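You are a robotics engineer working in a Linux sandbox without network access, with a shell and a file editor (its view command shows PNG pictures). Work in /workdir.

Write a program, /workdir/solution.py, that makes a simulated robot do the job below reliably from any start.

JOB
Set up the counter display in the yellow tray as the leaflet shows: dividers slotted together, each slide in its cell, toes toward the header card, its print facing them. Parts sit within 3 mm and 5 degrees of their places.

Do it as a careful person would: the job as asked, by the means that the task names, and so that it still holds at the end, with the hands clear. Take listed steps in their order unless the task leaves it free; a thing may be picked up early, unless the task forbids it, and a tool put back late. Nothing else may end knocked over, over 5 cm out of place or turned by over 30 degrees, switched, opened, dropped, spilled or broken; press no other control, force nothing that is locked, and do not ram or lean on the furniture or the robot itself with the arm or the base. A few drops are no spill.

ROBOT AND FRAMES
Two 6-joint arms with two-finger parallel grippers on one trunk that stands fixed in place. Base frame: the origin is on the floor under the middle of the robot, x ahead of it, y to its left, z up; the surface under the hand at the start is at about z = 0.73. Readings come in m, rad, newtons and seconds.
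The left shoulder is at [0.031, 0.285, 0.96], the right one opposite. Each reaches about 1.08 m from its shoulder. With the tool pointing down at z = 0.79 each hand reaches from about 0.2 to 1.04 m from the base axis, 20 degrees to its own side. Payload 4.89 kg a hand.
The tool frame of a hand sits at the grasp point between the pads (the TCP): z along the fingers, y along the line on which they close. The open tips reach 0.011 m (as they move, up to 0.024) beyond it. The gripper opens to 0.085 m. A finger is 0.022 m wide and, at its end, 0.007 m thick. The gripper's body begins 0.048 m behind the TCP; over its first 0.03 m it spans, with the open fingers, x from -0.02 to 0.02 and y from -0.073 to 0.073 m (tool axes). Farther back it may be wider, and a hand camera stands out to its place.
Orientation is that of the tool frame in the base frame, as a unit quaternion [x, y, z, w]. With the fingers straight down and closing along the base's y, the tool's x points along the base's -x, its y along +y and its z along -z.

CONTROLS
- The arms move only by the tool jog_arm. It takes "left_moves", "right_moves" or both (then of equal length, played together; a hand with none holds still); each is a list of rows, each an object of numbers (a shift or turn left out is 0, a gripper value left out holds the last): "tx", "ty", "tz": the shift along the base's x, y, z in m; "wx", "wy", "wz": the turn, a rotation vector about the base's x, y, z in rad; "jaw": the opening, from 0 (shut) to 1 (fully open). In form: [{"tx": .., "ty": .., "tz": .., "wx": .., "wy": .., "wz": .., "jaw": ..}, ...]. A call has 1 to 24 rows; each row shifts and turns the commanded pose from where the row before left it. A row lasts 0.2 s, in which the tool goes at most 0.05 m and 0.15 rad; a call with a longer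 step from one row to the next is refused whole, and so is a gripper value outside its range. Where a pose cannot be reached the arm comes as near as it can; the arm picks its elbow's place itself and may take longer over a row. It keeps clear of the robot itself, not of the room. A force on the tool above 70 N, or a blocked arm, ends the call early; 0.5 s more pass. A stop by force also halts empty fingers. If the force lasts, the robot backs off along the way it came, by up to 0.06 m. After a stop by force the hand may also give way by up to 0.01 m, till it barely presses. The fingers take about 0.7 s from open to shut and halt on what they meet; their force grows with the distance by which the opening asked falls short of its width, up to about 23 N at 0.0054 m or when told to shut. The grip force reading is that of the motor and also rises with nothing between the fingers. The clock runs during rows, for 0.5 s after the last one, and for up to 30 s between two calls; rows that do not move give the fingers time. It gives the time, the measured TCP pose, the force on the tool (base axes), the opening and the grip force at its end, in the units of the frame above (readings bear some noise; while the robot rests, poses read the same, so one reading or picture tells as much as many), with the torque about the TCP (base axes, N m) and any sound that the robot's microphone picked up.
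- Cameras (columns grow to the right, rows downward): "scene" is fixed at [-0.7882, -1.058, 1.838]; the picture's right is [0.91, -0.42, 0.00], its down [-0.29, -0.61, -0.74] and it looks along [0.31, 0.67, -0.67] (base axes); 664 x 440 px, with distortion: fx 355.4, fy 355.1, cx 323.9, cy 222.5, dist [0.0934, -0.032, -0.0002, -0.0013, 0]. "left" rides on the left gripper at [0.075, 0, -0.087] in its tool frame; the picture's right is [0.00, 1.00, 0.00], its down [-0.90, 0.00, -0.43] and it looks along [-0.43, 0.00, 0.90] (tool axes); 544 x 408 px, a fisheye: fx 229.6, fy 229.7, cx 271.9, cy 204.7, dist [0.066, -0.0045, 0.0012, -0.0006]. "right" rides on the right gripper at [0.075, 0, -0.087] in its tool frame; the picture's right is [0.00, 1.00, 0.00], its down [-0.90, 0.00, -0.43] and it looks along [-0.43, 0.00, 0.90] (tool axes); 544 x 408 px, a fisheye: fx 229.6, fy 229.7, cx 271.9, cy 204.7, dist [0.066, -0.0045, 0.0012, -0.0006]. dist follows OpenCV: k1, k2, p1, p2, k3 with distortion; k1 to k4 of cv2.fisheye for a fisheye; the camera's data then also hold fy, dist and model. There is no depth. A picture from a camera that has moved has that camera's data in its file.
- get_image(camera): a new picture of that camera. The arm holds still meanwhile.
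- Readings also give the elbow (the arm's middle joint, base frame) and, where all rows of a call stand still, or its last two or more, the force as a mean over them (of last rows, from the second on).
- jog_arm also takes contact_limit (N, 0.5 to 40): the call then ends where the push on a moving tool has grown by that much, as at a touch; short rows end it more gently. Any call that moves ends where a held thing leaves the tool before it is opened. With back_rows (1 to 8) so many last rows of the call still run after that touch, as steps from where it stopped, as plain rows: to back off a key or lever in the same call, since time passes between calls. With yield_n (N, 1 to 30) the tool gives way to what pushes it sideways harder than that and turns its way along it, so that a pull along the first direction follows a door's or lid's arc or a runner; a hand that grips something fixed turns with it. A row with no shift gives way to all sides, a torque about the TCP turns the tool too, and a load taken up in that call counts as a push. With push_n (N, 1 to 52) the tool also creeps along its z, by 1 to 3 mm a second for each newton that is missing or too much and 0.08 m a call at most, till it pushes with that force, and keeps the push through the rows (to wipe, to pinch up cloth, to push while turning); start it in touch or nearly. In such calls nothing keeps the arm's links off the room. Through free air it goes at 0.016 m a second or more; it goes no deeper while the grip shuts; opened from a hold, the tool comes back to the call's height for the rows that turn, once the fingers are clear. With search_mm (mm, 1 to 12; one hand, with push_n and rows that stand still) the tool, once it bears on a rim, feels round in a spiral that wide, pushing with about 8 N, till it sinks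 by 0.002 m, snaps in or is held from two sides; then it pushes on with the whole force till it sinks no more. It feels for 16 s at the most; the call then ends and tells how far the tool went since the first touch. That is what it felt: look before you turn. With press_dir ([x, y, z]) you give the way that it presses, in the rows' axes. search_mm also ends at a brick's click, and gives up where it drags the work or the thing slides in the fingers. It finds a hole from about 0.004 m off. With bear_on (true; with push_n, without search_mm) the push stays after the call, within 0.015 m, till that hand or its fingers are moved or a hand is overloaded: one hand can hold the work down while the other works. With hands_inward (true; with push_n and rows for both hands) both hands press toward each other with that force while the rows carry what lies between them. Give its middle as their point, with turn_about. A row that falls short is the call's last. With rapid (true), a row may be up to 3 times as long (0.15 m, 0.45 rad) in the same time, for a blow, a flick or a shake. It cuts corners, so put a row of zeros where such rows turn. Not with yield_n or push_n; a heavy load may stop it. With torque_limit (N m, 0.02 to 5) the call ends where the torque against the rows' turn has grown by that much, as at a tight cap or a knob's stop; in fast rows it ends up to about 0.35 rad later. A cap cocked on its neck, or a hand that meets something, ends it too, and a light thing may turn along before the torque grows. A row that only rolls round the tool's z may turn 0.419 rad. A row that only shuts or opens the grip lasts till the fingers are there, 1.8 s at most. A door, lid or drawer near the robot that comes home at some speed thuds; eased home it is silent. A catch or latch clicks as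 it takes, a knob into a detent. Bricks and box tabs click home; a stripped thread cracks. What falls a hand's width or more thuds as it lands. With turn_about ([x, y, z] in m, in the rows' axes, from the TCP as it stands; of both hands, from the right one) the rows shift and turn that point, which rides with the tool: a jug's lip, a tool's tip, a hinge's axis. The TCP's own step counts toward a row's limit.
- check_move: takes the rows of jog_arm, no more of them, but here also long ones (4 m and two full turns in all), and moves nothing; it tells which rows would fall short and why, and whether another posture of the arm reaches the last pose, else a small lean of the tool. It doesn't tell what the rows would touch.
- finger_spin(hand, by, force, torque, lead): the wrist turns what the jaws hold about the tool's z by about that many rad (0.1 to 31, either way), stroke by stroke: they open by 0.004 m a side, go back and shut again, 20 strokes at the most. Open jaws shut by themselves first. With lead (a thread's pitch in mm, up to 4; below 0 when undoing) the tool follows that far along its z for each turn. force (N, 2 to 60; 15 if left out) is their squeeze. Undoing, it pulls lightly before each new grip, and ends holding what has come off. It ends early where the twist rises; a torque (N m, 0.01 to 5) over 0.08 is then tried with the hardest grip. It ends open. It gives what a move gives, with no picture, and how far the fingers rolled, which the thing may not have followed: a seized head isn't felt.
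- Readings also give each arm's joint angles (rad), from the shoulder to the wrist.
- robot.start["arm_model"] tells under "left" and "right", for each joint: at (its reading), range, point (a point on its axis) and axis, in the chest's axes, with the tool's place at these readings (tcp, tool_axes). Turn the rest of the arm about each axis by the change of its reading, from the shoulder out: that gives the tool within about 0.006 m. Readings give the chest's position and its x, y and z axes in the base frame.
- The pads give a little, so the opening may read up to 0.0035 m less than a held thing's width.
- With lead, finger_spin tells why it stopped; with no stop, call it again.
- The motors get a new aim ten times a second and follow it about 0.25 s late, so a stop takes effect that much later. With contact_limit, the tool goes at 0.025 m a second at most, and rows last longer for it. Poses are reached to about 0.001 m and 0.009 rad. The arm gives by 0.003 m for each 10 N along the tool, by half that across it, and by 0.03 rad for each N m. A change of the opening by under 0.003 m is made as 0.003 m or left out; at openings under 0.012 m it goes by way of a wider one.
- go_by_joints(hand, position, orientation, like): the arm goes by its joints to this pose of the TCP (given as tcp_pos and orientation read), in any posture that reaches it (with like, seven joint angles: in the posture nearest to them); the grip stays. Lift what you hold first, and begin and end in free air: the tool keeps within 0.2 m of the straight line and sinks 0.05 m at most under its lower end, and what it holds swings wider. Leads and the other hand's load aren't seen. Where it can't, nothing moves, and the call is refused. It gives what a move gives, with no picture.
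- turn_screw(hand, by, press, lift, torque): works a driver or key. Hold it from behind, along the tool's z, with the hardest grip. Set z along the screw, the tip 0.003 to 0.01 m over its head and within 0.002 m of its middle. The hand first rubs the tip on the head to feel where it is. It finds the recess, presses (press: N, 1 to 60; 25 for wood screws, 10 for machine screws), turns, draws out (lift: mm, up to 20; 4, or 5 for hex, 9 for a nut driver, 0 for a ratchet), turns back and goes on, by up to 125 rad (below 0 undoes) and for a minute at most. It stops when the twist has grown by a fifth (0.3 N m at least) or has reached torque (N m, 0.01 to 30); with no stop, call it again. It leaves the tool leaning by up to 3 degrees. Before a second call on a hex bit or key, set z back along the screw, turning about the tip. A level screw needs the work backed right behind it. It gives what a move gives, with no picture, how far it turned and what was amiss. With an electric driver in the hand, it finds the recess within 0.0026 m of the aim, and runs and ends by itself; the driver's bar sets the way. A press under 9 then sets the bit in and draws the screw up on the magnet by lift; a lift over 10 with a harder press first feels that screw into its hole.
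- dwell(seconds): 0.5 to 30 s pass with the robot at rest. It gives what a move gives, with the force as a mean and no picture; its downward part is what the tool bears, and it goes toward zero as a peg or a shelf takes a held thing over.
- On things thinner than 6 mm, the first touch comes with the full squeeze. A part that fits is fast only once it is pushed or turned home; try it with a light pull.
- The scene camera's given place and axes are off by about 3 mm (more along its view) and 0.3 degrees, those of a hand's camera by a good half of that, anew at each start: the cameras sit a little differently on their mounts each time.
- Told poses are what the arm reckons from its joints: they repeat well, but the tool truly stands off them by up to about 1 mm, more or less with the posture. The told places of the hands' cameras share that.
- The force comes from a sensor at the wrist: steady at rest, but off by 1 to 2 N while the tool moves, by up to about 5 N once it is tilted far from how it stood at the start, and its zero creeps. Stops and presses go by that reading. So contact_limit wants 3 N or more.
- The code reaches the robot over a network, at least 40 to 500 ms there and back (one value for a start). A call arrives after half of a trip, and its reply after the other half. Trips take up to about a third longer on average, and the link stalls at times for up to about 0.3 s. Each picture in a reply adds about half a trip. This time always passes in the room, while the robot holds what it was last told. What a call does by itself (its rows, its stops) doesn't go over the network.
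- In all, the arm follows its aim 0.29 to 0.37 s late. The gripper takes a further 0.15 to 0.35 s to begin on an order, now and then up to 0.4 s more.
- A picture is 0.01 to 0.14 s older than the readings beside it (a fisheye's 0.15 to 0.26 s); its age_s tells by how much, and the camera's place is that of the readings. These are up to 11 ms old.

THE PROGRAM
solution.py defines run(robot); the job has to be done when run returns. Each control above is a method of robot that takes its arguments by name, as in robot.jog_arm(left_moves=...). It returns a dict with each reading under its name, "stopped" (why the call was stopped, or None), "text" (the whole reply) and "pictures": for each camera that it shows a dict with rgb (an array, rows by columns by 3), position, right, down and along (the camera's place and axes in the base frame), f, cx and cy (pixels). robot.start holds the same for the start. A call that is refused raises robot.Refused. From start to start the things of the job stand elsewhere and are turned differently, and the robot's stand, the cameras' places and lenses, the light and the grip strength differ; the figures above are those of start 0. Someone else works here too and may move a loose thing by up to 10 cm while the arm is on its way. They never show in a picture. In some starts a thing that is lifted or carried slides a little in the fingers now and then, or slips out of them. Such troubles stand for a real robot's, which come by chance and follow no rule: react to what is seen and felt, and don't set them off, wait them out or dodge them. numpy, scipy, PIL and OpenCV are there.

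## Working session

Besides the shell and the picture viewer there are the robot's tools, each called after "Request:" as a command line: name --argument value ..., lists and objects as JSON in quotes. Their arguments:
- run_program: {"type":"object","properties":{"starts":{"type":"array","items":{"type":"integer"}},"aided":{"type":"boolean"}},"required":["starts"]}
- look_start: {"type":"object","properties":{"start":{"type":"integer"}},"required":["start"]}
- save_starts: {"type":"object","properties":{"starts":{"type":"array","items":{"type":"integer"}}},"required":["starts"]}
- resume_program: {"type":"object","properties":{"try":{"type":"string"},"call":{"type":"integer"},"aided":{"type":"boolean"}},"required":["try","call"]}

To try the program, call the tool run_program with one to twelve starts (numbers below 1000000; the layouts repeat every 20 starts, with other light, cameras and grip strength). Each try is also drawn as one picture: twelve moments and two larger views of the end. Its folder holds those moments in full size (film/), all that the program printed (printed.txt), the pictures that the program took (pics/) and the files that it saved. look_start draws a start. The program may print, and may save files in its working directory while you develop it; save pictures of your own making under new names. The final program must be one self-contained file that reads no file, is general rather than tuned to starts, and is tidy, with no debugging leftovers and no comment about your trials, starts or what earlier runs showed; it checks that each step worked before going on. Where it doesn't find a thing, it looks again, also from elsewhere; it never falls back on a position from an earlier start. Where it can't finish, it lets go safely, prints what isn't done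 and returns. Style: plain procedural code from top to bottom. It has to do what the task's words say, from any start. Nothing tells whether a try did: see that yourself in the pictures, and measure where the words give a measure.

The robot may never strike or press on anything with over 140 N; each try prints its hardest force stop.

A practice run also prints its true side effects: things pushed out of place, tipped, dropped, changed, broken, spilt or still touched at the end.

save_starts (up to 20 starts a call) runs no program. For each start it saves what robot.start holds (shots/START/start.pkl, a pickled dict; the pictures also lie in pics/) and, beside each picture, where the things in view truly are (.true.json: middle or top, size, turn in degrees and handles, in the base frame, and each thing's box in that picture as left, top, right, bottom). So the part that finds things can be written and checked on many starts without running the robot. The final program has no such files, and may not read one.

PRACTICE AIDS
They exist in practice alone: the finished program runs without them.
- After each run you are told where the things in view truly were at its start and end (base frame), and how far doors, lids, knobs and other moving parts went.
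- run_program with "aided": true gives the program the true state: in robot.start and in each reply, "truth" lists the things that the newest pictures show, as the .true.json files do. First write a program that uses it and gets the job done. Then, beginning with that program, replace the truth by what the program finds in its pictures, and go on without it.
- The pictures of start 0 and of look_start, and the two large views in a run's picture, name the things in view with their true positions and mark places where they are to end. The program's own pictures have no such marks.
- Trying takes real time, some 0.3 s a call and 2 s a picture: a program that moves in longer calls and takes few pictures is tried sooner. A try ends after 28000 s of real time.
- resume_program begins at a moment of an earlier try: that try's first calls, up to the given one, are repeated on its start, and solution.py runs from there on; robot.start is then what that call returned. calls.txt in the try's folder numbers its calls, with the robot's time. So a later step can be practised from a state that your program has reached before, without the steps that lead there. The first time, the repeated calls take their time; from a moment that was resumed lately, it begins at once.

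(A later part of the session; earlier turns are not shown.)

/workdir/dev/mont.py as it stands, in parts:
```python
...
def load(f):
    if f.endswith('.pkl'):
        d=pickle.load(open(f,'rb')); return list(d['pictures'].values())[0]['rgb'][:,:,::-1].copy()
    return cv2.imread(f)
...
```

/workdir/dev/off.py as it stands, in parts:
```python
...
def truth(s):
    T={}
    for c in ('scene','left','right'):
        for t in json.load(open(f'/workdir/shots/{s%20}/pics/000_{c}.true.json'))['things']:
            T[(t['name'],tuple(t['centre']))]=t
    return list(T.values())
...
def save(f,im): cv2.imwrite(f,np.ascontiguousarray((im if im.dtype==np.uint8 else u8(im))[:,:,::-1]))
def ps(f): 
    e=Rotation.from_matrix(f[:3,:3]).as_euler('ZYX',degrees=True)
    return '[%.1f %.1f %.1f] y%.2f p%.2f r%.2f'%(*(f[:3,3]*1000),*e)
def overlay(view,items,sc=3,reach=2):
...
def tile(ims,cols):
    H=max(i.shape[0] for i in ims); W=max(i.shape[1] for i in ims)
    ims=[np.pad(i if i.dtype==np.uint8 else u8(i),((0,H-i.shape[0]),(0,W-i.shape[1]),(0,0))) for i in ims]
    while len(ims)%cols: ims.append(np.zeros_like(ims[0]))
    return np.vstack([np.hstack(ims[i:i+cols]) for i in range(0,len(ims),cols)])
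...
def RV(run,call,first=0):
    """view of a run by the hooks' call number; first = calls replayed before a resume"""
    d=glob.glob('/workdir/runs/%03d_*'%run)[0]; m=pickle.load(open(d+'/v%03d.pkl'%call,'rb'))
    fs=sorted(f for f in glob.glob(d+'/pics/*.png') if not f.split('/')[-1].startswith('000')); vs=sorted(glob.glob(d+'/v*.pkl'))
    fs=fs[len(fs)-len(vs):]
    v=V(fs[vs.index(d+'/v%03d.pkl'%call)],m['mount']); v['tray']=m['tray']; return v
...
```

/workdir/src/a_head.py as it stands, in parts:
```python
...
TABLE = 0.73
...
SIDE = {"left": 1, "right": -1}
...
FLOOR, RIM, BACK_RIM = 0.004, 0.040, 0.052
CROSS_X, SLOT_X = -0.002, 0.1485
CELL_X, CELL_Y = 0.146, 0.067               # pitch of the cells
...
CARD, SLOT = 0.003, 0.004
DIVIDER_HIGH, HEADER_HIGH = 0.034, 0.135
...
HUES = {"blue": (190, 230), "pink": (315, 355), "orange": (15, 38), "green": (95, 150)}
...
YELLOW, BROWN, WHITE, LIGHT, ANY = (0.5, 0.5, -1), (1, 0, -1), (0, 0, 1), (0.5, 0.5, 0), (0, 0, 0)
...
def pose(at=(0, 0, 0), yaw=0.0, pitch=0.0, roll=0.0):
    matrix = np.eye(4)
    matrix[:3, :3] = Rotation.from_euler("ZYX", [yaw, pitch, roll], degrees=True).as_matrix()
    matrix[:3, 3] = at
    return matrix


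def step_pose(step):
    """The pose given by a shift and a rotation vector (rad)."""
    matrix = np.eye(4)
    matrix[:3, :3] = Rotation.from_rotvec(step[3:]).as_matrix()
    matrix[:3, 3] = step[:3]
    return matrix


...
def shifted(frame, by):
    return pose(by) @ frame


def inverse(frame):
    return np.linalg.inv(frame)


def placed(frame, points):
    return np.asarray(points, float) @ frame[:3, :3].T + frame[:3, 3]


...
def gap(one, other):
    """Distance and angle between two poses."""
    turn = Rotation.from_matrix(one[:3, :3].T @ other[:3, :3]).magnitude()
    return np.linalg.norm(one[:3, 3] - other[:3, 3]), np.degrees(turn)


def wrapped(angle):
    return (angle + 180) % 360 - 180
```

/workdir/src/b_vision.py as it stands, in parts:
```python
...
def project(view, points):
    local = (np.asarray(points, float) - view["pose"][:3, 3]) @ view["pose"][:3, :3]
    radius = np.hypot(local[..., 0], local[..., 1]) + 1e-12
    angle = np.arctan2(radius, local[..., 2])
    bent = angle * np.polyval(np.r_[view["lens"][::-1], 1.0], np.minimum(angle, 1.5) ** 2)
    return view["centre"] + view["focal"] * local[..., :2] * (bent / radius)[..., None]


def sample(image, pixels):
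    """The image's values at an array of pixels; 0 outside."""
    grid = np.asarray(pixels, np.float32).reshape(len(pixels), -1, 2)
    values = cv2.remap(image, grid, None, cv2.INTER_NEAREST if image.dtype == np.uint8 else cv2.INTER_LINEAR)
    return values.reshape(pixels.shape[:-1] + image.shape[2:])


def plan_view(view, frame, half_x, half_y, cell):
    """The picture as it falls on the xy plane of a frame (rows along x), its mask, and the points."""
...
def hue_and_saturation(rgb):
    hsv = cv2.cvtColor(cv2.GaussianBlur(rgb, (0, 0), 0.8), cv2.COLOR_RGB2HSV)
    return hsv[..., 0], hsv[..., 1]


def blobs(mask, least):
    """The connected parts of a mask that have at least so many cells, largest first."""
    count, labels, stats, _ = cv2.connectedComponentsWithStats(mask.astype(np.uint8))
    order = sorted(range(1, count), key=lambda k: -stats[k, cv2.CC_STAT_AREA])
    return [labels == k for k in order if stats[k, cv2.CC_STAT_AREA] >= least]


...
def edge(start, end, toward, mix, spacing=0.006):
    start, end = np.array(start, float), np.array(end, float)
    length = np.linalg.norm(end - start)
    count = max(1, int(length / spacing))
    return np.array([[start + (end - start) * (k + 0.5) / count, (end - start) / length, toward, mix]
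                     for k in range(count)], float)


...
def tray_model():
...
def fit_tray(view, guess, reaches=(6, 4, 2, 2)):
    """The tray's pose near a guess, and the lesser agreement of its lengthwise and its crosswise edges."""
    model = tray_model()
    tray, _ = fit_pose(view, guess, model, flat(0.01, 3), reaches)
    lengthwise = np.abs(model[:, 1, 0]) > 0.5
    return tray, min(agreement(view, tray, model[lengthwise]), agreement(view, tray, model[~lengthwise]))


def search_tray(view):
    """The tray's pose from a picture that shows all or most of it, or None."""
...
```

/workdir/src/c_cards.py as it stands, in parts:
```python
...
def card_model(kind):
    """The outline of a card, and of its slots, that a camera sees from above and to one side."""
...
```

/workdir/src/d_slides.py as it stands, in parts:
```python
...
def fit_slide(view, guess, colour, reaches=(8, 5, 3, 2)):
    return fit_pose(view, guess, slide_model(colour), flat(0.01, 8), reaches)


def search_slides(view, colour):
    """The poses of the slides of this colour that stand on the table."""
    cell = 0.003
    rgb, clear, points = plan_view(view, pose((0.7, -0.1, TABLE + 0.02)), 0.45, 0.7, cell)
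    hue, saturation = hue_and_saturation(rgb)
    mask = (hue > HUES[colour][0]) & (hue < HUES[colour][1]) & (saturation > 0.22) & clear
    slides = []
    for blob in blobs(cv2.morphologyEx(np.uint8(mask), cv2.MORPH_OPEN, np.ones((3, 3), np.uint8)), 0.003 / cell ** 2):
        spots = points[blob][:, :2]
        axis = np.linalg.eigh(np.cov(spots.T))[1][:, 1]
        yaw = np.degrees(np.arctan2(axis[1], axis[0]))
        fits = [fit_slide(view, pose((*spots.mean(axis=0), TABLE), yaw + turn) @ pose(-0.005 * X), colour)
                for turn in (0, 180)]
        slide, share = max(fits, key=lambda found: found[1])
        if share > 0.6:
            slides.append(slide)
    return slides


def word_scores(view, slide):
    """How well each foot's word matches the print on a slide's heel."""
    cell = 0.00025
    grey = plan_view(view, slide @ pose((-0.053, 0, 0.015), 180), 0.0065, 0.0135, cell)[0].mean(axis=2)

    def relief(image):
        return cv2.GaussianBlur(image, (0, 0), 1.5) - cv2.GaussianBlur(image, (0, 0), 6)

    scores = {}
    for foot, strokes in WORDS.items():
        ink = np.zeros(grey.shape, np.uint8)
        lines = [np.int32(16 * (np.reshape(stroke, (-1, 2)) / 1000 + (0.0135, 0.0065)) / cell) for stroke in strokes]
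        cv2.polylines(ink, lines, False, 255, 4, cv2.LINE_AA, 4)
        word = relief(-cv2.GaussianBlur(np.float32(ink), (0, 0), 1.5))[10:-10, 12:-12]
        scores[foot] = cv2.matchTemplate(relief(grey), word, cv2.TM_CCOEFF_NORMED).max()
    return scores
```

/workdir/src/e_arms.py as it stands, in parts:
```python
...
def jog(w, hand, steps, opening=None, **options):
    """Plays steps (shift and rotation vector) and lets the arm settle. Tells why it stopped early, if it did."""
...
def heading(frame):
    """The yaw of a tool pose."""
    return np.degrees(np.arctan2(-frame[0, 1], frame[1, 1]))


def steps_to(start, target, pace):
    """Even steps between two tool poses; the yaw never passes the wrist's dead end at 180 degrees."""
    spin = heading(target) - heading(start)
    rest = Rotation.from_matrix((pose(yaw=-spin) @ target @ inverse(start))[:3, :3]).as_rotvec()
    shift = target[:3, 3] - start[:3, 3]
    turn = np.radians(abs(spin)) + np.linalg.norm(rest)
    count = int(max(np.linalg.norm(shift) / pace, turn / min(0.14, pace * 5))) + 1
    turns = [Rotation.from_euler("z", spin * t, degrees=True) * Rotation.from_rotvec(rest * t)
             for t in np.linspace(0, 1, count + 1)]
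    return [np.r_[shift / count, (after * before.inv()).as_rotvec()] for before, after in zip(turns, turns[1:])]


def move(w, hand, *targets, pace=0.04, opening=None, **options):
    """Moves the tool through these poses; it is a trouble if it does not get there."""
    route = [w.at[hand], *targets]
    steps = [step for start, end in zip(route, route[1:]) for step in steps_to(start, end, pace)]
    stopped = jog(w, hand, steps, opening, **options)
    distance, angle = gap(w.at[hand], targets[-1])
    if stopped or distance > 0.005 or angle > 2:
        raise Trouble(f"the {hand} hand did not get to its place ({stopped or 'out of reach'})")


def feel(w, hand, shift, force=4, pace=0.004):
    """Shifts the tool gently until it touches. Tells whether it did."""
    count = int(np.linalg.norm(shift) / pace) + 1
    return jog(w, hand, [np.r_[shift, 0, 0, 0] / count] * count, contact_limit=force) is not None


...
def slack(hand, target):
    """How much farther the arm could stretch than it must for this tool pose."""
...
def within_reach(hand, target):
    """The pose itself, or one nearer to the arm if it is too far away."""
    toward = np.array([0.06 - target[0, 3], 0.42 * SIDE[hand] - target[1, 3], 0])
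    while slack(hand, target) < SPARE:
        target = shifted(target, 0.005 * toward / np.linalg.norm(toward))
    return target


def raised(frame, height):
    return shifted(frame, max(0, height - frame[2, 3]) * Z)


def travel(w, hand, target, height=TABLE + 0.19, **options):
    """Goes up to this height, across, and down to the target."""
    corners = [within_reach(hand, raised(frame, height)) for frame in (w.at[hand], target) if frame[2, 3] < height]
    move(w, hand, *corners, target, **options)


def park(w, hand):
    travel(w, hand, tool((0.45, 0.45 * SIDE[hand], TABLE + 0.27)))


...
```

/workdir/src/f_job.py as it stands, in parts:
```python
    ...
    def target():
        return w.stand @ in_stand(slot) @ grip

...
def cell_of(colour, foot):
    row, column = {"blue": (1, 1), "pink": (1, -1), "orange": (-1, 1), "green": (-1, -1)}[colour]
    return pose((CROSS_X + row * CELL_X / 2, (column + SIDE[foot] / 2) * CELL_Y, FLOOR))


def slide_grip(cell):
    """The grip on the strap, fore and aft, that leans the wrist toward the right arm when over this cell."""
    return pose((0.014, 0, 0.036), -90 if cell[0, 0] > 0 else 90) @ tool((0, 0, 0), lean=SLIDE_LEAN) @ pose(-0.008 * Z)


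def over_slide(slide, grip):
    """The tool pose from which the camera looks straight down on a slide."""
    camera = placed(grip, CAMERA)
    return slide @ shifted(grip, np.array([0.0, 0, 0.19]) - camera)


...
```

View /tmp/w.png

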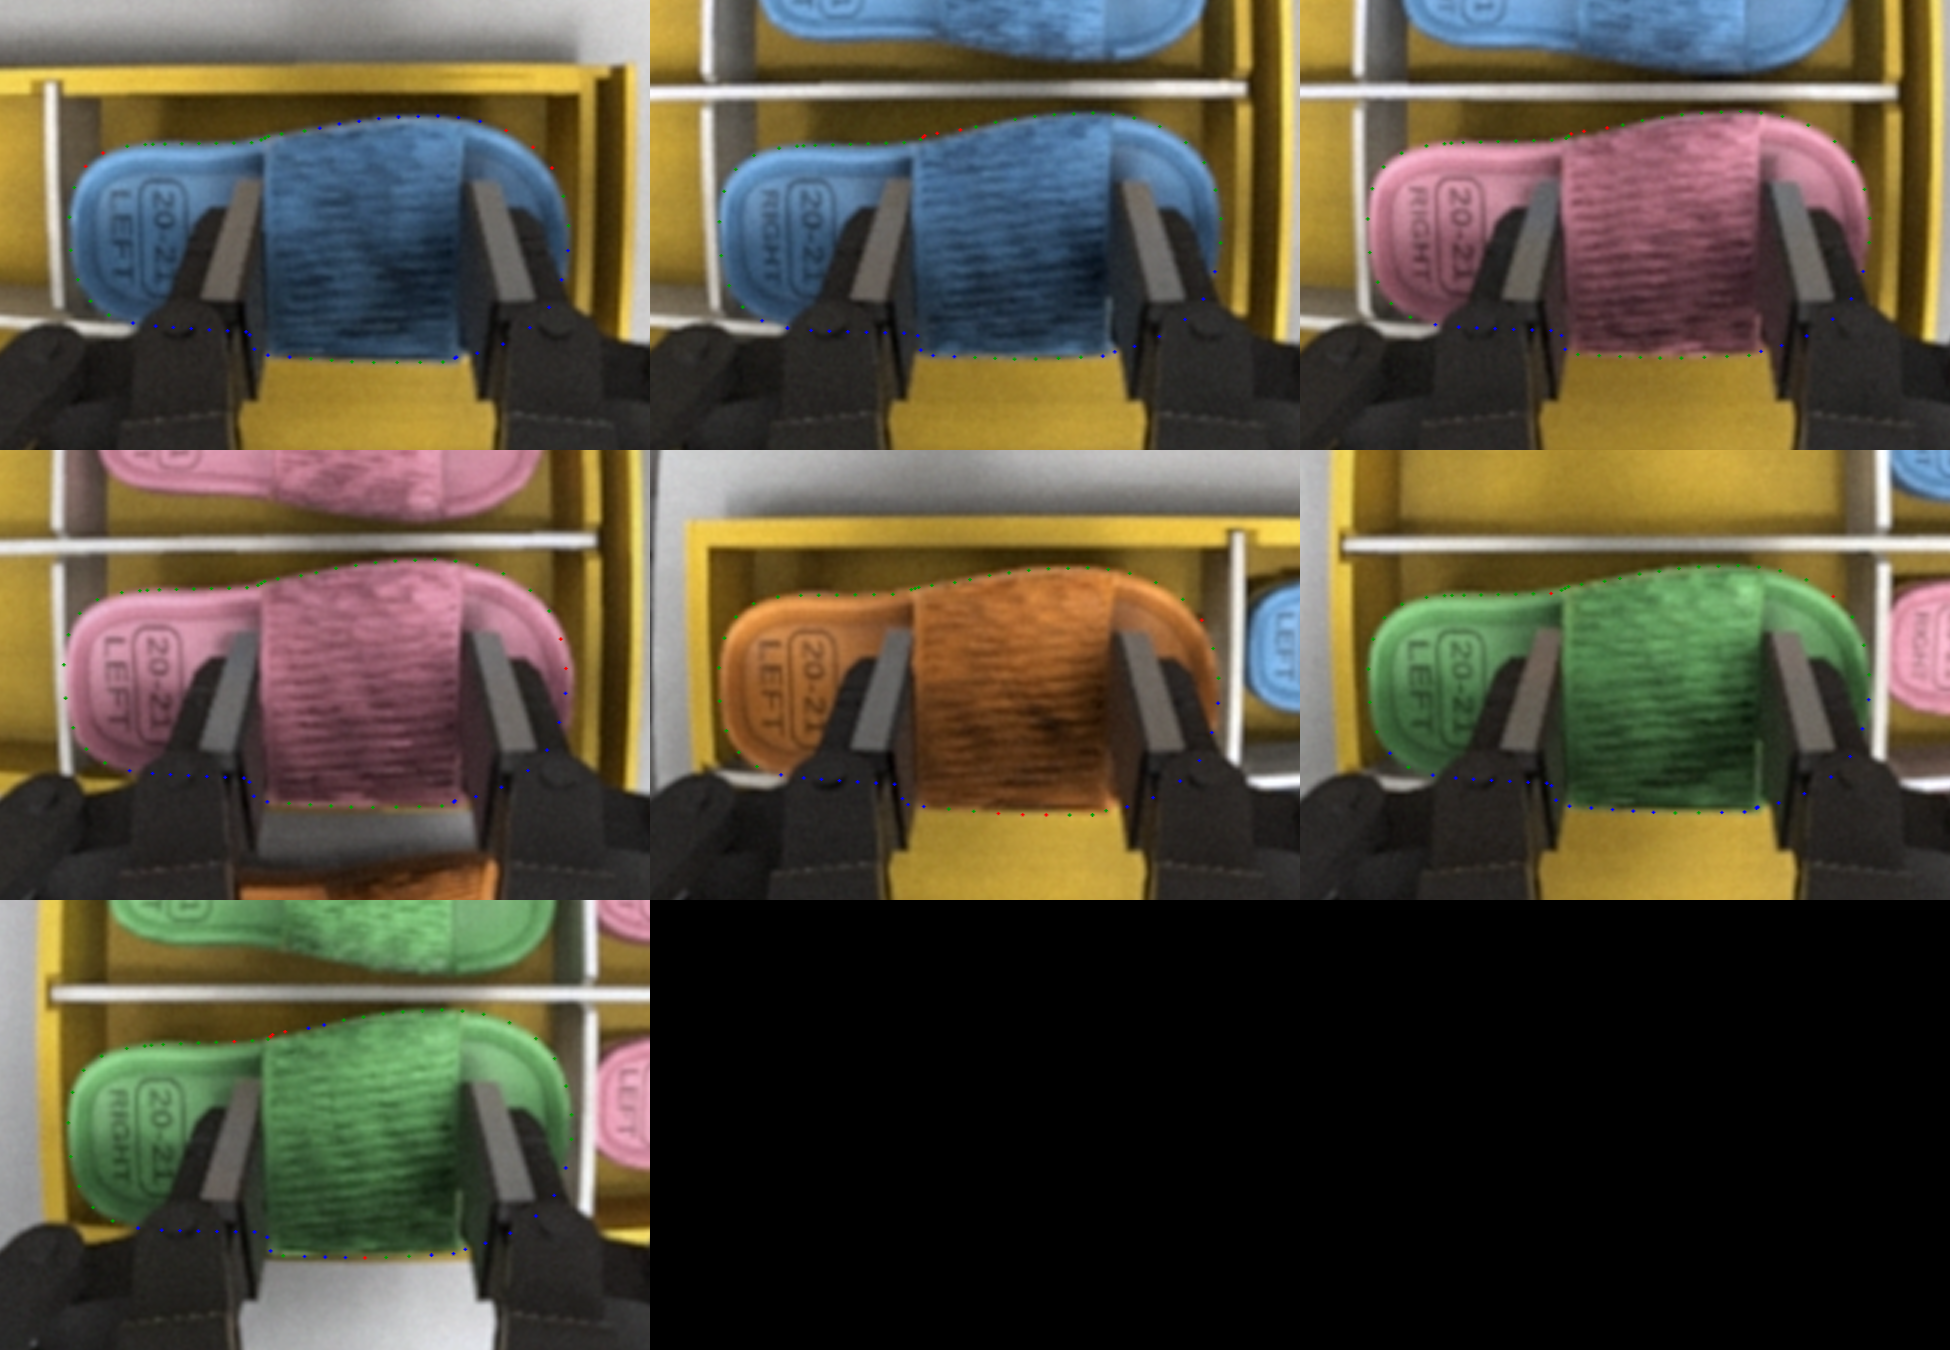

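```bash
cd /workdir && cat > /tmp/r.py <<'E'
exec(open('/workdir/dev/off.py').read())
for s in range(20):
    T=truth(s); t=[k for k in T if 'tray' in k['name']][0]
    tray=pose((*t['centre'][:2],TABLE),t['yaw']+90); g=slide_grip(tray)
    out=[]
    for k in T:
        if k['name'].endswith(' slide') and k['name'].split()[0] in HUES and abs(k['centre'][2]-0.752)<0.003 and k['centre'][0]>0.3:
            f=pose((*k['centre'][:2],TABLE),k['yaw']+90)
            sl=min(slack('right',f@g),slack('right',over_slide(f,g)),slack('right',shifted(f@g,0.062*Z)))
            if sl<0.04 or abs(wrapped(k['yaw']+90))>12: out.append('%s(%.2f %.2f y%d) %d'%(k['name'][:2],*k['centre'][:2],wrapped(k['yaw']+90),sl*1000))
    cells=[min(slack('right',shifted(tray@cell_of(c,f)@g,h*Z)) for h in (0,0.058) for f in SIDE) for c in HUES]
    st=[k for k in T if 'stand' in k['name']]
    print(s,np.round(t['centre'][:2],2),wrapped(t['yaw']+90),'cells',np.round(np.array(cells)*1000),'stand',st and (st[0]['centre'][:2],wrapped(st[0]['yaw']+90)),out)
d=pickle.load(open('shots/0/start.pkl','rb')); print(d['arm_model']['right']['range'], d['arm_model']['right']['at'])
E
python3 /tmp/r.py
```

```text
0 [0.58 0.03] 2.0 cells [167. 235. 282. 365.] stand ([0.572, 0.358], 18.0) []
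1 [0.67 0.06] -1.0 cells [ 81. 151. 197. 279.] stand ([0.757, 0.321], -5.0) []
2 [ 0.78 -0.01] -1.0 cells [ 26.  80. 153. 217.] stand ([0.796, 0.304], 27.0) ['or(0.70 -0.48 y-13) 266', 'gr(0.90 -0.38 y10) 39']
3 [ 0.67 -0.07] 1.0 cells [141. 189. 271. 329.] stand ([0.811, 0.216], 14.0) []
4 [0.58 0.16] -3.0 cells [ 86. 178. 179. 285.] stand ([0.658, 0.462], 24.0) ['pi(0.71 -0.31 y-14) 286', 'pi(0.48 -0.05 y14) 388']
5 [0.72 0.15] -177.0 cells [198. 115.  71.  -0.] stand ([0.853, 0.429], 1.0) ['or(0.65 -0.33 y13) 307', 'or(0.82 -0.05 y-6) -5']
6 [0.77 0.04] 5.0 cells [ -2.  47. 128. 186.] stand ([0.762, 0.364], -7.0) ['pi(0.92 -0.45 y173) 45']
7 [0.7 0. ] 8.0 cells [ 75. 117. 209. 258.] stand ([0.695, 0.291], 8.0) ['pi(0.79 -0.47 y170) 161']
8 [ 0.74 -0.01] -2.0 cells [ 58. 117. 183. 251.] stand ([0.863, 0.279], -15.0) ['pi(0.94 -0.47 y5) 0', 'or(0.69 -0.49 y-150) 356']
9 [ 0.7  -0.01] -3.0 cells [ 87. 150. 207. 282.] stand ([0.768, 0.305], -12.0) ['bl(0.64 -0.39 y13) 294', 'pi(0.78 -0.50 y176) 195', 'or(0.57 -0.49 y-164) 450', 'gr(0.89 -0.41 y-168) 109']
10 [0.73 0.14] 1.0 cells [-12.  59. 103. 185.] stand ([0.729, 0.417], -16.0) ['pi(0.84 -0.40 y-158) 179', 'or(0.63 -0.39 y172) 316']
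11 [ 0.62 -0.01] 1.0 cells [157. 217. 279. 351.] stand ([0.733, 0.276], 17.0) ['pi(0.51 -0.21 y173) 340']
12 [0.74 0.09] -2.0 cells [  6.  77. 121. 204.] stand ([0.756, 0.371], 6.0) ['gr(0.83 -0.28 y-173) 121']
13 [0.83 0.09] 179.0 cells [140.  65.  10. -55.] stand ([0.822, 0.356], 4.0) ['bl(0.89 -0.19 y-1) 4', 'or(0.71 -0.38 y31) 302', 'or(0.86 -0.12 y-4) -3']
14 [0.69 0.13] 2.0 cells [ 21.  93. 135. 219.] stand ([0.683, 0.425], 3.0) ['bl(0.61 -0.24 y-177) 289', 'pi(0.78 -0.32 y17) 156']
15 [ 0.67 -0.06] 4.0 cells [138. 181. 270. 323.] stand ([0.754, 0.234], 16.0) ['pi(0.88 -0.55 y169) 79']
16 [0.76 0.08] -2.0 cells [ -5.  64. 112. 192.] stand ([0.725, 0.372], 15.0) ['bl(0.91 -0.19 y6) 32', 'bl(0.65 -0.27 y15) 282', 'gr(0.63 -0.18 y179) 236']
17 [0.84 0.01] 1.0 cells [-42.   7.  89. 146.] stand ([0.77, 0.31], -18.0) ['pi(0.97 -0.48 y-1) -15', 'or(0.93 -0.22 y2) 22']
18 [0.69 0.04] 4.0 cells [ 69. 125. 194. 261.] stand ([0.729, 0.364], 10.0) ['pi(0.81 -0.45 y-169) 189', 'or(0.58 -0.43 y-162) 436', 'gr(0.87 -0.36 y175) 77']
19 [0.78 0.08] 1.0 cells [-28.  34.  95. 166.] stand ([0.859, 0.372], 9.0) ['or(0.69 -0.38 y-15) 302']
[[-2.96706, 2.96706], [-1.65806, 1.95477], [0.0, 0.0], [0.03491, 2.86234], [-1.15192, 4.76475], [-2.96706, 2.96706], [-3.05433, 3.05433]] [-0.17733, 0.33179, 0.0, 1.61513, 1.94761, 1.56992, -0.18012]
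```

```bash
cd /workdir && tail -32 runs/010_start0/printed.txt | cut -c1-200; python3 - <<'E'
s=open('/workdir/src/e_arms.py').read()
old=s[s.index('def steps_to'):s.index('def move(')]
new='''def between(start, end, part):
    """A tool pose part of the way to another; the yaw never passes the wrist's dead end at 180 degrees."""
    spin = heading(end) - heading(start)
    rest = Rotation.from_matrix((pose(yaw=-spin) @ end @ inverse(start))[:3, :3]).as_rotvec()
    frame = pose(yaw=spin * part) @ step_pose(np.r_[0, 0, 0, rest * part]) @ start
    frame[:3, 3] = start[:3, 3] + part * (end[:3, 3] - start[:3, 3])
    return frame


def steps_to(start, end, pace):
    """Even steps between two tool poses."""
    turn = np.radians(2 * gap(start, between(start, end, 0.5))[1])
    count = int(max(gap(start, end)[0] / pace, turn / min(0.13, pace * 5))) + 1
    frames = [between(start, end, part) for part in np.linspace(0, 1, count + 1)]
    return [np.r_[after[:3, 3] - before[:3, 3], Rotation.from_matrix((after @ inverse(before))[:3, :3]).as_rotvec()]
            for before, after in zip(frames, frames[1:])]


'''
s=s.replace(old,new)
old=s[s.index('def travel'):s.index('def park')]
new='''def travel(w, hand, target, height=TABLE + 0.19, **options):
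    """Goes up to this height, across, and down to the target."""
    start, end = raised(w.at[hand], height), raised(target, height)
    parts = np.linspace(0, 1, 2 + int(abs(heading(end) - heading(start)) / 30))
    clear = [raised(w.at[hand], min(height, w.at[hand][2, 3] + 0.06))]
    move(w, hand, *clear, *[within_reach(hand, between(start, end, part)) for part in parts], target, **options)


'''
s=s.replace(old,new)
s=s.replace('''def feel(w, hand, shift, force=4, pace=0.004):
    """Shifts the tool gently until it touches. Tells whether it did."""
    count = int(np.linalg.norm(shift) / pace) + 1
    return jog(w, hand, [np.r_[shift, 0, 0, 0] / count] * count, contact_limit=force) is not None
''','''def feel(w, hand, target, force=4, pace=0.004):
    """Moves the tool gently toward a pose until it touches. Gives the distance that is left."""
    jog(w, hand, steps_to(w.at[hand], target, pace), contact_limit=force)
    return gap(w.at[hand], target)[0]
''')
open('/workdir/src/e_arms.py','w').write(s)

s=open('/workdir/src/d_slides.py').read()
old=s[s.index('def search_slides'):s.index('def word_scores')]
new='''def fit_either_way(view, guess, colour):
    """As fit_slide, where it is not known which end is the heel."""
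    return max((fit_slide(view, guess @ pose(yaw=turn), colour) for turn in (0, 180)), key=lambda found: found[1])


def search_slides(view, colour):
    """The poses of the slides of this colour that stand on the table or on the tray's floor."""
    cell = 0.003
    rgb, clear, points = plan_view(view, pose((0.7, -0.1, TABLE + 0.02)), 0.45, 0.7, cell)
    hue, saturation = hue_and_saturation(rgb)
    mask = (hue > HUES[colour][0]) & (hue < HUES[colour][1]) & (saturation > 0.22) & clear
    groups = []
    for blob in blobs(cv2.morphologyEx(np.uint8(mask), cv2.MORPH_OPEN, np.ones((3, 3), np.uint8)), 0.003 / cell ** 2):
        spots = points[blob][:, :2]
        if len(spots) < 0.011 / cell ** 2:
            groups.append(spots)
        elif len(spots) < 0.022 / cell ** 2:
            offsets = (spots - spots.mean(axis=0)) @ np.linalg.eigh(np.cov(spots.T))[1]
            groups += [spots[side * offset > 0] for offset in offsets.T for side in (1, -1)]
    fits = []
    for spots in groups:
        axis = np.linalg.eigh(np.cov(spots.T))[1][:, 1]
        guess = pose((*spots.mean(axis=0), TABLE), np.degrees(np.arctan2(axis[1], axis[0])))
        fits.append(fit_either_way(view, guess, colour))
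    return [slide for slide, share in sorted(fits, key=lambda found: -found[1]) if share > 0.6]


'''
s=s.replace(old,new)
open('/workdir/src/d_slides.py','w').write(s)

s=open('/workdir/src/c_cards.py').read()
s+='''

def seated(view, card):
    """Whether both halves of a divider's white upper edge are seen at the height of this place."""
    lifts = np.arange(-20, 21) * 0.0005
    for side in (1, -1):
        spots = [[(side * x, 0, DIVIDER_HIGH + lift) for x in np.linspace(0.02, 0.11, 30)] for lift in lifts]
        white = np.median(sample(view["rgb"], project(view, placed(card, spots)))[..., 2], axis=1)
        ridge = white[10:-10] - np.maximum(white[:-20], white[20:])
        if ridge.max() < 0.08 or abs(lifts[10 + np.argmax(ridge)]) > 0.002:
            return False
    return True
'''
open('/workdir/src/c_cards.py','w').write(s)
E
cat > /tmp/t.py <<'E'
exec(open('/workdir/dev/off.py').read())
def prof(view,card):
    lifts = np.arange(-20, 21) * 0.0005
    for side in (1, -1):
        spots = [[(side * x, 0, DIVIDER_HIGH + lift) for x in np.linspace(0.02, 0.11, 30)] for lift in lifts]
        white = np.median(sample(view["rgb"], project(view, placed(card, spots)))[..., 2], axis=1)
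        ridge = white[10:-10] - np.maximum(white[:-20], white[20:])
        print('   ',side,'%.2f %.1f'%(ridge.max(),1000*lifts[10+np.argmax(ridge)]),end='')
    print()
ims=[]
for r in (7,8,10):
    d=glob.glob('/workdir/runs/%03d_*'%r)[0]
    L=open(d+'/printed.txt').read().split('\n'); calls=[int(l.split()[0]) for l in L if 'set_divider' in l and 'LOOK right' in l and 'see_card' not in l]
    for c in calls:
        v=RV(r,c); t,sh=fit_tray(v,v['tray']); print(r,c,'%.2f'%sh)
        for p in [pose((CROSS_X,0,FLOOR),-90)]+[pose((CROSS_X,y,FLOOR)) for y in (-CELL_Y,0,CELL_Y)]: print('  ',seated(v,t@p),end=''); prof(v,t@p)
E
python3 /tmp/t.py | awk '/^[0-9]/{printf "\n%s ",$0;next}{printf "|%s",$0}' | tr -s ' '
```

```text
113   456 set_slide<set_slides: LOOK right green[0.509, -0.072, 0.757] y-89 t2
114   459 set_jaws<set_slide<set_slides: r [520.7 -74.6 779.6] h-89.6 F[-0.8 -0.4  0.2] T[0.04, -0.09, -0.04] w62.4 
115   461 set_slide<set_slides: r [508.8 -102.3 813.3] h-87.3 F[-0.5 -0.2  0. ] T[0.04, -0.04, -0.05] w62.4 
116   461 set_slide<set_slides: LOOK right 
116   461 see_tray<set_slide<set_slides: tray [577.8 32.8 730.0] y2.42 p0.00 r0.00 share 0.95
116   461 fit_slide<set_slide<set_slides: fit [506.9 -71.5 734.0] y0.84 p0.00 r0.00 share 0.80 intray [-75.2 -101.3 4.0] y-1.58 p0.00 r0.00
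=== set_header [] at call 117
119   469 take_card<set_header: LOOK left 
119   469 see_stand<take_card<set_header: fit [572.8 355.1 730.0] y18.30 p0.00 r0.00 share 0.87 intray [8.6 322.2 0.0] y15.88 p0.00 r0.00
120   472 take_card<set_header: l [548.5 427.7 905.1] h18.1 F[0.6 0.1 0.3] T[-0.02, 0.08, 0.04] w34.9 
121   475 feel<take_card<set_header: l [549.1 427.5 870.2] h18.1 F[0.7 0.  0.5] T[-0.01, 0.1, 0.0] w34.9 
122   477 set_jaws<take_card<set_header: l [549.1 427.6 870.2] h18.1 F[0.7 0.5 0.3] T[-0.02, 0.11, 0.03] w2.9 
123   479 take_card<set_header: l [548.4 426.9 930.2] h18.5 F[ 0.9  0.1 -0.6] T[-0.05, 0.14, 0.0] w2.9 
125   488 move_card<set_header: l [720.1 39.4 923.6] h-87.4 F[0.3 0.  0.2] T[0.0, 0.02, 0.0] w2.9 
126   488 set_header: LOOK left heade[0.72, 0.039, 0.859] y-87 t0
126   488 see_tray<set_header: tray [579.2 31.7 730.0] y2.43 p0.00 r0.00 share 0.82
128   493 see_card<set_header: LOOK right heade[0.72, 0.039, 0.859] y-87 t0
128   493 see_tray<see_card<set_header: tray [576.8 33.1 730.0] y2.42 p0.00 r0.00 share 0.95
128   493 see_card<set_header: fit [719.1 40.2 787.9] y-87.41 p0.17 r0.00 share 0.95 intray [142.5 1.1 57.9] y-89.83 p0.17 r0.00
129   495 move_card<set_header: l [719.3 38.9 911.5] h-87.9 F[ 0.4 -0.1  0.2] T[-0.01, 0.04, 0.01] w2.9 
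130   498 move_card<set_header: l [728.7 39.4 910.7] h-87.6 F[-0.4  0.4 -0.6] T[0.09, 0.24, -0.03] w2.9 
131   498 set_header: LOOK right heade[0.728, 0.038, 0.846] y-87 t1
132   501 feel<set_header: l [728.1 38.6 895.6] h-87.6 F[ 0.2 -0.1  0.2] T[-0.04, 0.28, 0.0] w2.9 
133   501 set_header: LOOK right heade[0.728, 0.038, 0.831] y-87 t1
134   503 set_header: l [727.4 39.1 895.8] h-87.6 F[1.2 0.2 0.4] T[-0.04, 0.22, 0.0] w2.9 
135   506 feel<set_header: l [727.5 38.9 872.1] h-87.6 F[0.7 0.1 0.5] T[-0.01, 0.13, 0.0] w2.9 
136   508 set_jaws<set_header: l [727.5 38.9 872.1] h-87.6 F[ 0.8 -0.1  0.6] T[0.02, 0.11, 0.01] w30.1 
137   510 set_header: l [726.5 39.2 911.7] h-87.6 F[ 0.8 -0.1 -0.2] T[0.03, 0.11, 0.01] w30.1 
138   510 set_header: LOOK right heade[0.727, 0.038, 0.801] y-88 t0
138   510 set_header: tray [577.4 33.2 730.0] y2.42 p0.00 r0.00 share 0.36
138   510 set_header: fit [725.7 39.5 733.7] y-87.58 p0.36 r-0.56 share 0.83 intray [148.5 -0.0 3.7] y-90.00 p0.36 r-0.56
END real 458 s, sim 519 s, calls 140, looks 42

7 40 0.94 | False 1 0.01 4.0 -1 0.02 5.0| False 1 -0.01 2.5 -1 0.00 5.0| False 1 -0.00 0.0 -1 -0.00 1.0| False 1 -0.01 5.0 -1 0.01 -2.5
7 42 0.96 | False 1 0.08 5.0 -1 0.04 3.5| False 1 -0.00 -2.0 -1 0.00 5.0| False 1 -0.01 -1.0 -1 0.01 -4.5| False 1 -0.00 1.0 -1 0.00 -3.5
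7 45 1.00 | True 1 0.40 0.5 -1 0.11 0.0| False 1 -0.00 -4.0 -1 0.00 4.0| False 1 -0.00 -4.0 -1 0.00 3.5| False 1 -0.00 3.0 -1 0.01 -3.5
8 15 0.89 | False 1 0.04 4.5 -1 -0.01 -4.0| False 1 -0.01 -1.0 -1 -0.01 2.0| False 1 0.00 -3.0 -1 0.00 -2.0| False 1 -0.01 3.0 -1 0.00 3.5
8 17 0.87 | False 1 0.02 2.5 -1 0.02 -5.0| False 1 -0.01 0.0 -1 -0.01 2.0| False 1 0.00 -2.0 -1 0.00 -5.0| False 1 -0.00 3.0 -1 -0.01 3.0
8 19 0.90 | False 1 -0.01 -5.0 -1 -0.04 5.0| False 1 0.09 5.0 -1 0.15 5.0| False 1 0.00 -3.5 -1 0.00 -5.0| False 1 -0.01 4.5 -1 -0.00 5.0
8 22 0.88 | False 1 0.02 -0.5 -1 0.02 2.5| True 1 0.16 -0.5 -1 0.12 -1.5| False 1 0.00 -3.5 -1 0.01 -2.5| False 1 -0.01 4.5 -1 -0.00 3.5
8 37 0.96 | False 1 0.03 0.5 -1 0.02 -5.0| True 1 0.24 0.0 -1 0.33 0.0| False 1 -0.00 1.0 -1 -0.01 5.0| False 1 0.01 -2.5 -1 0.00 -2.5
8 39 0.95 | False 1 0.03 1.5 -1 0.02 3.5| True 1 0.24 -0.5 -1 0.32 -0.5| False 1 -0.00 1.0 -1 -0.00 5.0| False 1 0.01 -3.5 -1 -0.01 -2.5
8 41 0.96 | False 1 0.02 1.5 -1 -0.01 0.5| True 1 0.25 0.0 -1 0.33 0.0| False 1 0.10 5.0 -1 0.16 5.0| False 1 0.01 -4.0 -1 0.00 -3.0
8 44 0.98 | False 1 0.04 1.5 -1 0.02 1.5| True 1 0.25 0.0 -1 0.33 0.0| True 1 0.14 -0.5 -1 0.16 -1.0| False 1 0.01 -3.0 -1 0.00 -3.0
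10 14 0.97 | True 1 0.13 -0.5 -1 0.11 -1.5| True 1 0.43 0.0 -1 0.40 0.0| True 1 0.26 0.0 -1 0.25 0.0| False 1 -0.01 -5.0 -1 -0.02 0.5
10 16 0.97 | True 1 0.12 0.0 -1 0.11 -1.5| True 1 0.43 0.0 -1 0.41 -0.5| True 1 0.27 0.0 -1 0.25 -0.5| False 1 -0.01 -5.0 -1 -0.02 -1.0
10 18 0.98 | False 1 0.11 -1.0 -1 0.10 -2.5| True 1 0.42 -0.5 -1 0.40 -0.5| True 1 0.26 -0.5 -1 0.26 0.0| False 1 -0.02 -5.0 -1 -0.02 -0.5
10 21 0.99 | True 1 0.13 -0.5 -1 0.09 -2.0| True 1 0.43 -0.5 -1 0.40 -0.5| True 1 0.29 0.0 -1 0.24 0.0| True 1 0.18 -0.5 -1 0.15 -1.0
```

```bash
cd /workdir && python3 - <<'E'
s=open('/workdir/src/c_cards.py').read()
s=s[:s.index('def seated')]+'''def seated(view, kind, place):
    """Whether a card is seen standing at this place, at its full depth."""
    if kind == "header":
        card, share = fit_pose(view, place, card_model(kind), [0.002, 0, 0.005, 1, 2, 0])
    else:
        far = -np.sign(placed(inverse(place), view["pose"][:3, 3])[1]) * CARD / 2
        top = edge((-0.12, far, DIVIDER_HIGH), (0.12, far, DIVIDER_HIGH), -Z, WHITE)
        card, share = fit_pose(view, place, top, [0, 0, 0.005, 0, 2, 0])
    return share > 0.6 and gap(card, place)[0] < 0.0025 and abs(card[2, 0]) < 0.015
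'''
open('/workdir/src/c_cards.py','w').write(s)
E
cat > /tmp/t.py <<'E'
exec(open('/workdir/dev/off.py').read())
_f=fit_pose
def fit_pose(v,p,m,s,*a):
    o=_f(v,p,m,s,*a)
    if s[0]==0: print(' %.2f dz%.1f p%.1f'%(o[1],1000*(o[0][2,3]-p[2,3]),57*o[0][2,0]),end='')
    return o
for r in (7,8,10):
    d=glob.glob('/workdir/runs/%03d_*'%r)[0]
    L=open(d+'/printed.txt').read().split('\n'); calls=[int(l.split()[0]) for l in L if 'set_divider' in l and 'LOOK right' in l and 'see_card' not in l]
    for c in calls:
        v=RV(r,c); t,sh=fit_tray(v,v['tray']); print(r,c,'%.2f'%sh,end='')
        for p in [pose((CROSS_X,0,FLOOR),-90)]+[pose((CROSS_X,y,FLOOR)) for y in (-CELL_Y,0,CELL_Y)]: print(' ',seated(v,'long',t@p),end=' |')
        print()
for c in (103,116,138,126):
    v=RV(10,c); t=search_tray(v); print(c,t is not None and ps(t))
v=RV(10,138); t,_=fit_tray(v,v['tray']); print(seated(v,'header',t@pose((SLOT_X,0,FLOOR),-90)))
save('/tmp/w.png',tile([overlay(v,[(t,tray_model())],2),overlay(RV(10,128),[(t,tray_model())],2)],2))
E
python3 /tmp/t.py
```

```text
7 40 0.94 0.11 dz5.3 p0.8  False | 0.20 dz6.1 p0.2  False | 0.00 dz0.0 p0.0  False | 0.20 dz-2.6 p-0.2  False |
7 42 0.96 0.97 dz8.9 p-0.2  False | 0.17 dz-3.6 p-0.2  False | 0.00 dz0.0 p0.0  False | 0.10 dz-5.5 p0.1  False |
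7 45 1.00 1.00 dz2.4 p-0.0  True | 0.15 dz-14.0 p-2.1  False | 0.00 dz-0.0 p-0.0  False | 0.07 dz-0.7 p0.2  False |
8 15 0.89 0.36 dz5.7 p0.9  False | 0.03 dz-4.6 p-0.0  False | 0.03 dz1.2 p0.4  False | 0.97 dz-5.0 p0.1  False |
8 17 0.87 0.52 dz8.8 p-0.3  False | 0.03 dz-4.7 p-0.0  False | 0.03 dz-0.3 p1.3  False | 1.00 dz-5.1 p0.1  False |
8 19 0.90 0.72 dz3.7 p-1.7  False | 1.00 dz8.3 p0.4  False | 0.15 dz9.5 p-0.1  False | 1.00 dz-5.1 p0.0  False |
8 22 0.88 1.00 dz9.7 p-2.0  False | 1.00 dz1.3 p0.1  True | 0.07 dz-3.7 p-0.4  False | 1.00 dz-5.2 p0.1  False |
8 37 0.96 0.77 dz4.7 p-0.2  False | 1.00 dz1.2 p0.1  True | 0.06 dz-4.0 p0.0  False | 1.00 dz-0.5 p-0.0  True |
8 39 0.95 0.83 dz7.3 p-1.6  False | 1.00 dz1.2 p0.1  True | 0.03 dz-3.9 p-0.0  False | 1.00 dz-0.4 p-0.1  True |
8 41 0.96 0.94 dz7.8 p-1.8  False | 1.00 dz1.2 p0.1  True | 1.00 dz8.0 p0.3  False | 1.00 dz-0.5 p0.0  True |
8 44 0.98 1.00 dz6.9 p-1.8  False | 1.00 dz1.2 p0.1  True | 1.00 dz1.7 p0.1  True | 0.97 dz-0.4 p0.0  True |
10 14 0.97 0.88 dz1.2 p-0.5  True | 1.00 dz0.9 p0.1  True | 1.00 dz1.4 p-0.0  True | 0.05 dz-3.8 p0.0  False |
10 16 0.97 0.88 dz1.1 p-0.5  True | 1.00 dz0.9 p0.1  True | 1.00 dz1.4 p-0.0  True | 0.03 dz-3.6 p0.0  False |
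10 18 0.98 0.95 dz1.0 p-0.4  True | 1.00 dz0.9 p0.1  True | 1.00 dz1.4 p-0.0  True | 0.05 dz-3.4 p0.0  False |
10 21 0.99 0.97 dz0.9 p-0.4  True | 1.00 dz0.9 p0.0  True | 1.00 dz1.4 p-0.1  True | 1.00 dz1.1 p-0.1  True |
103 False
116 False
138 False
126 [579.2 31.7 730.0] y2.43 p0.00 r0.00
True
```

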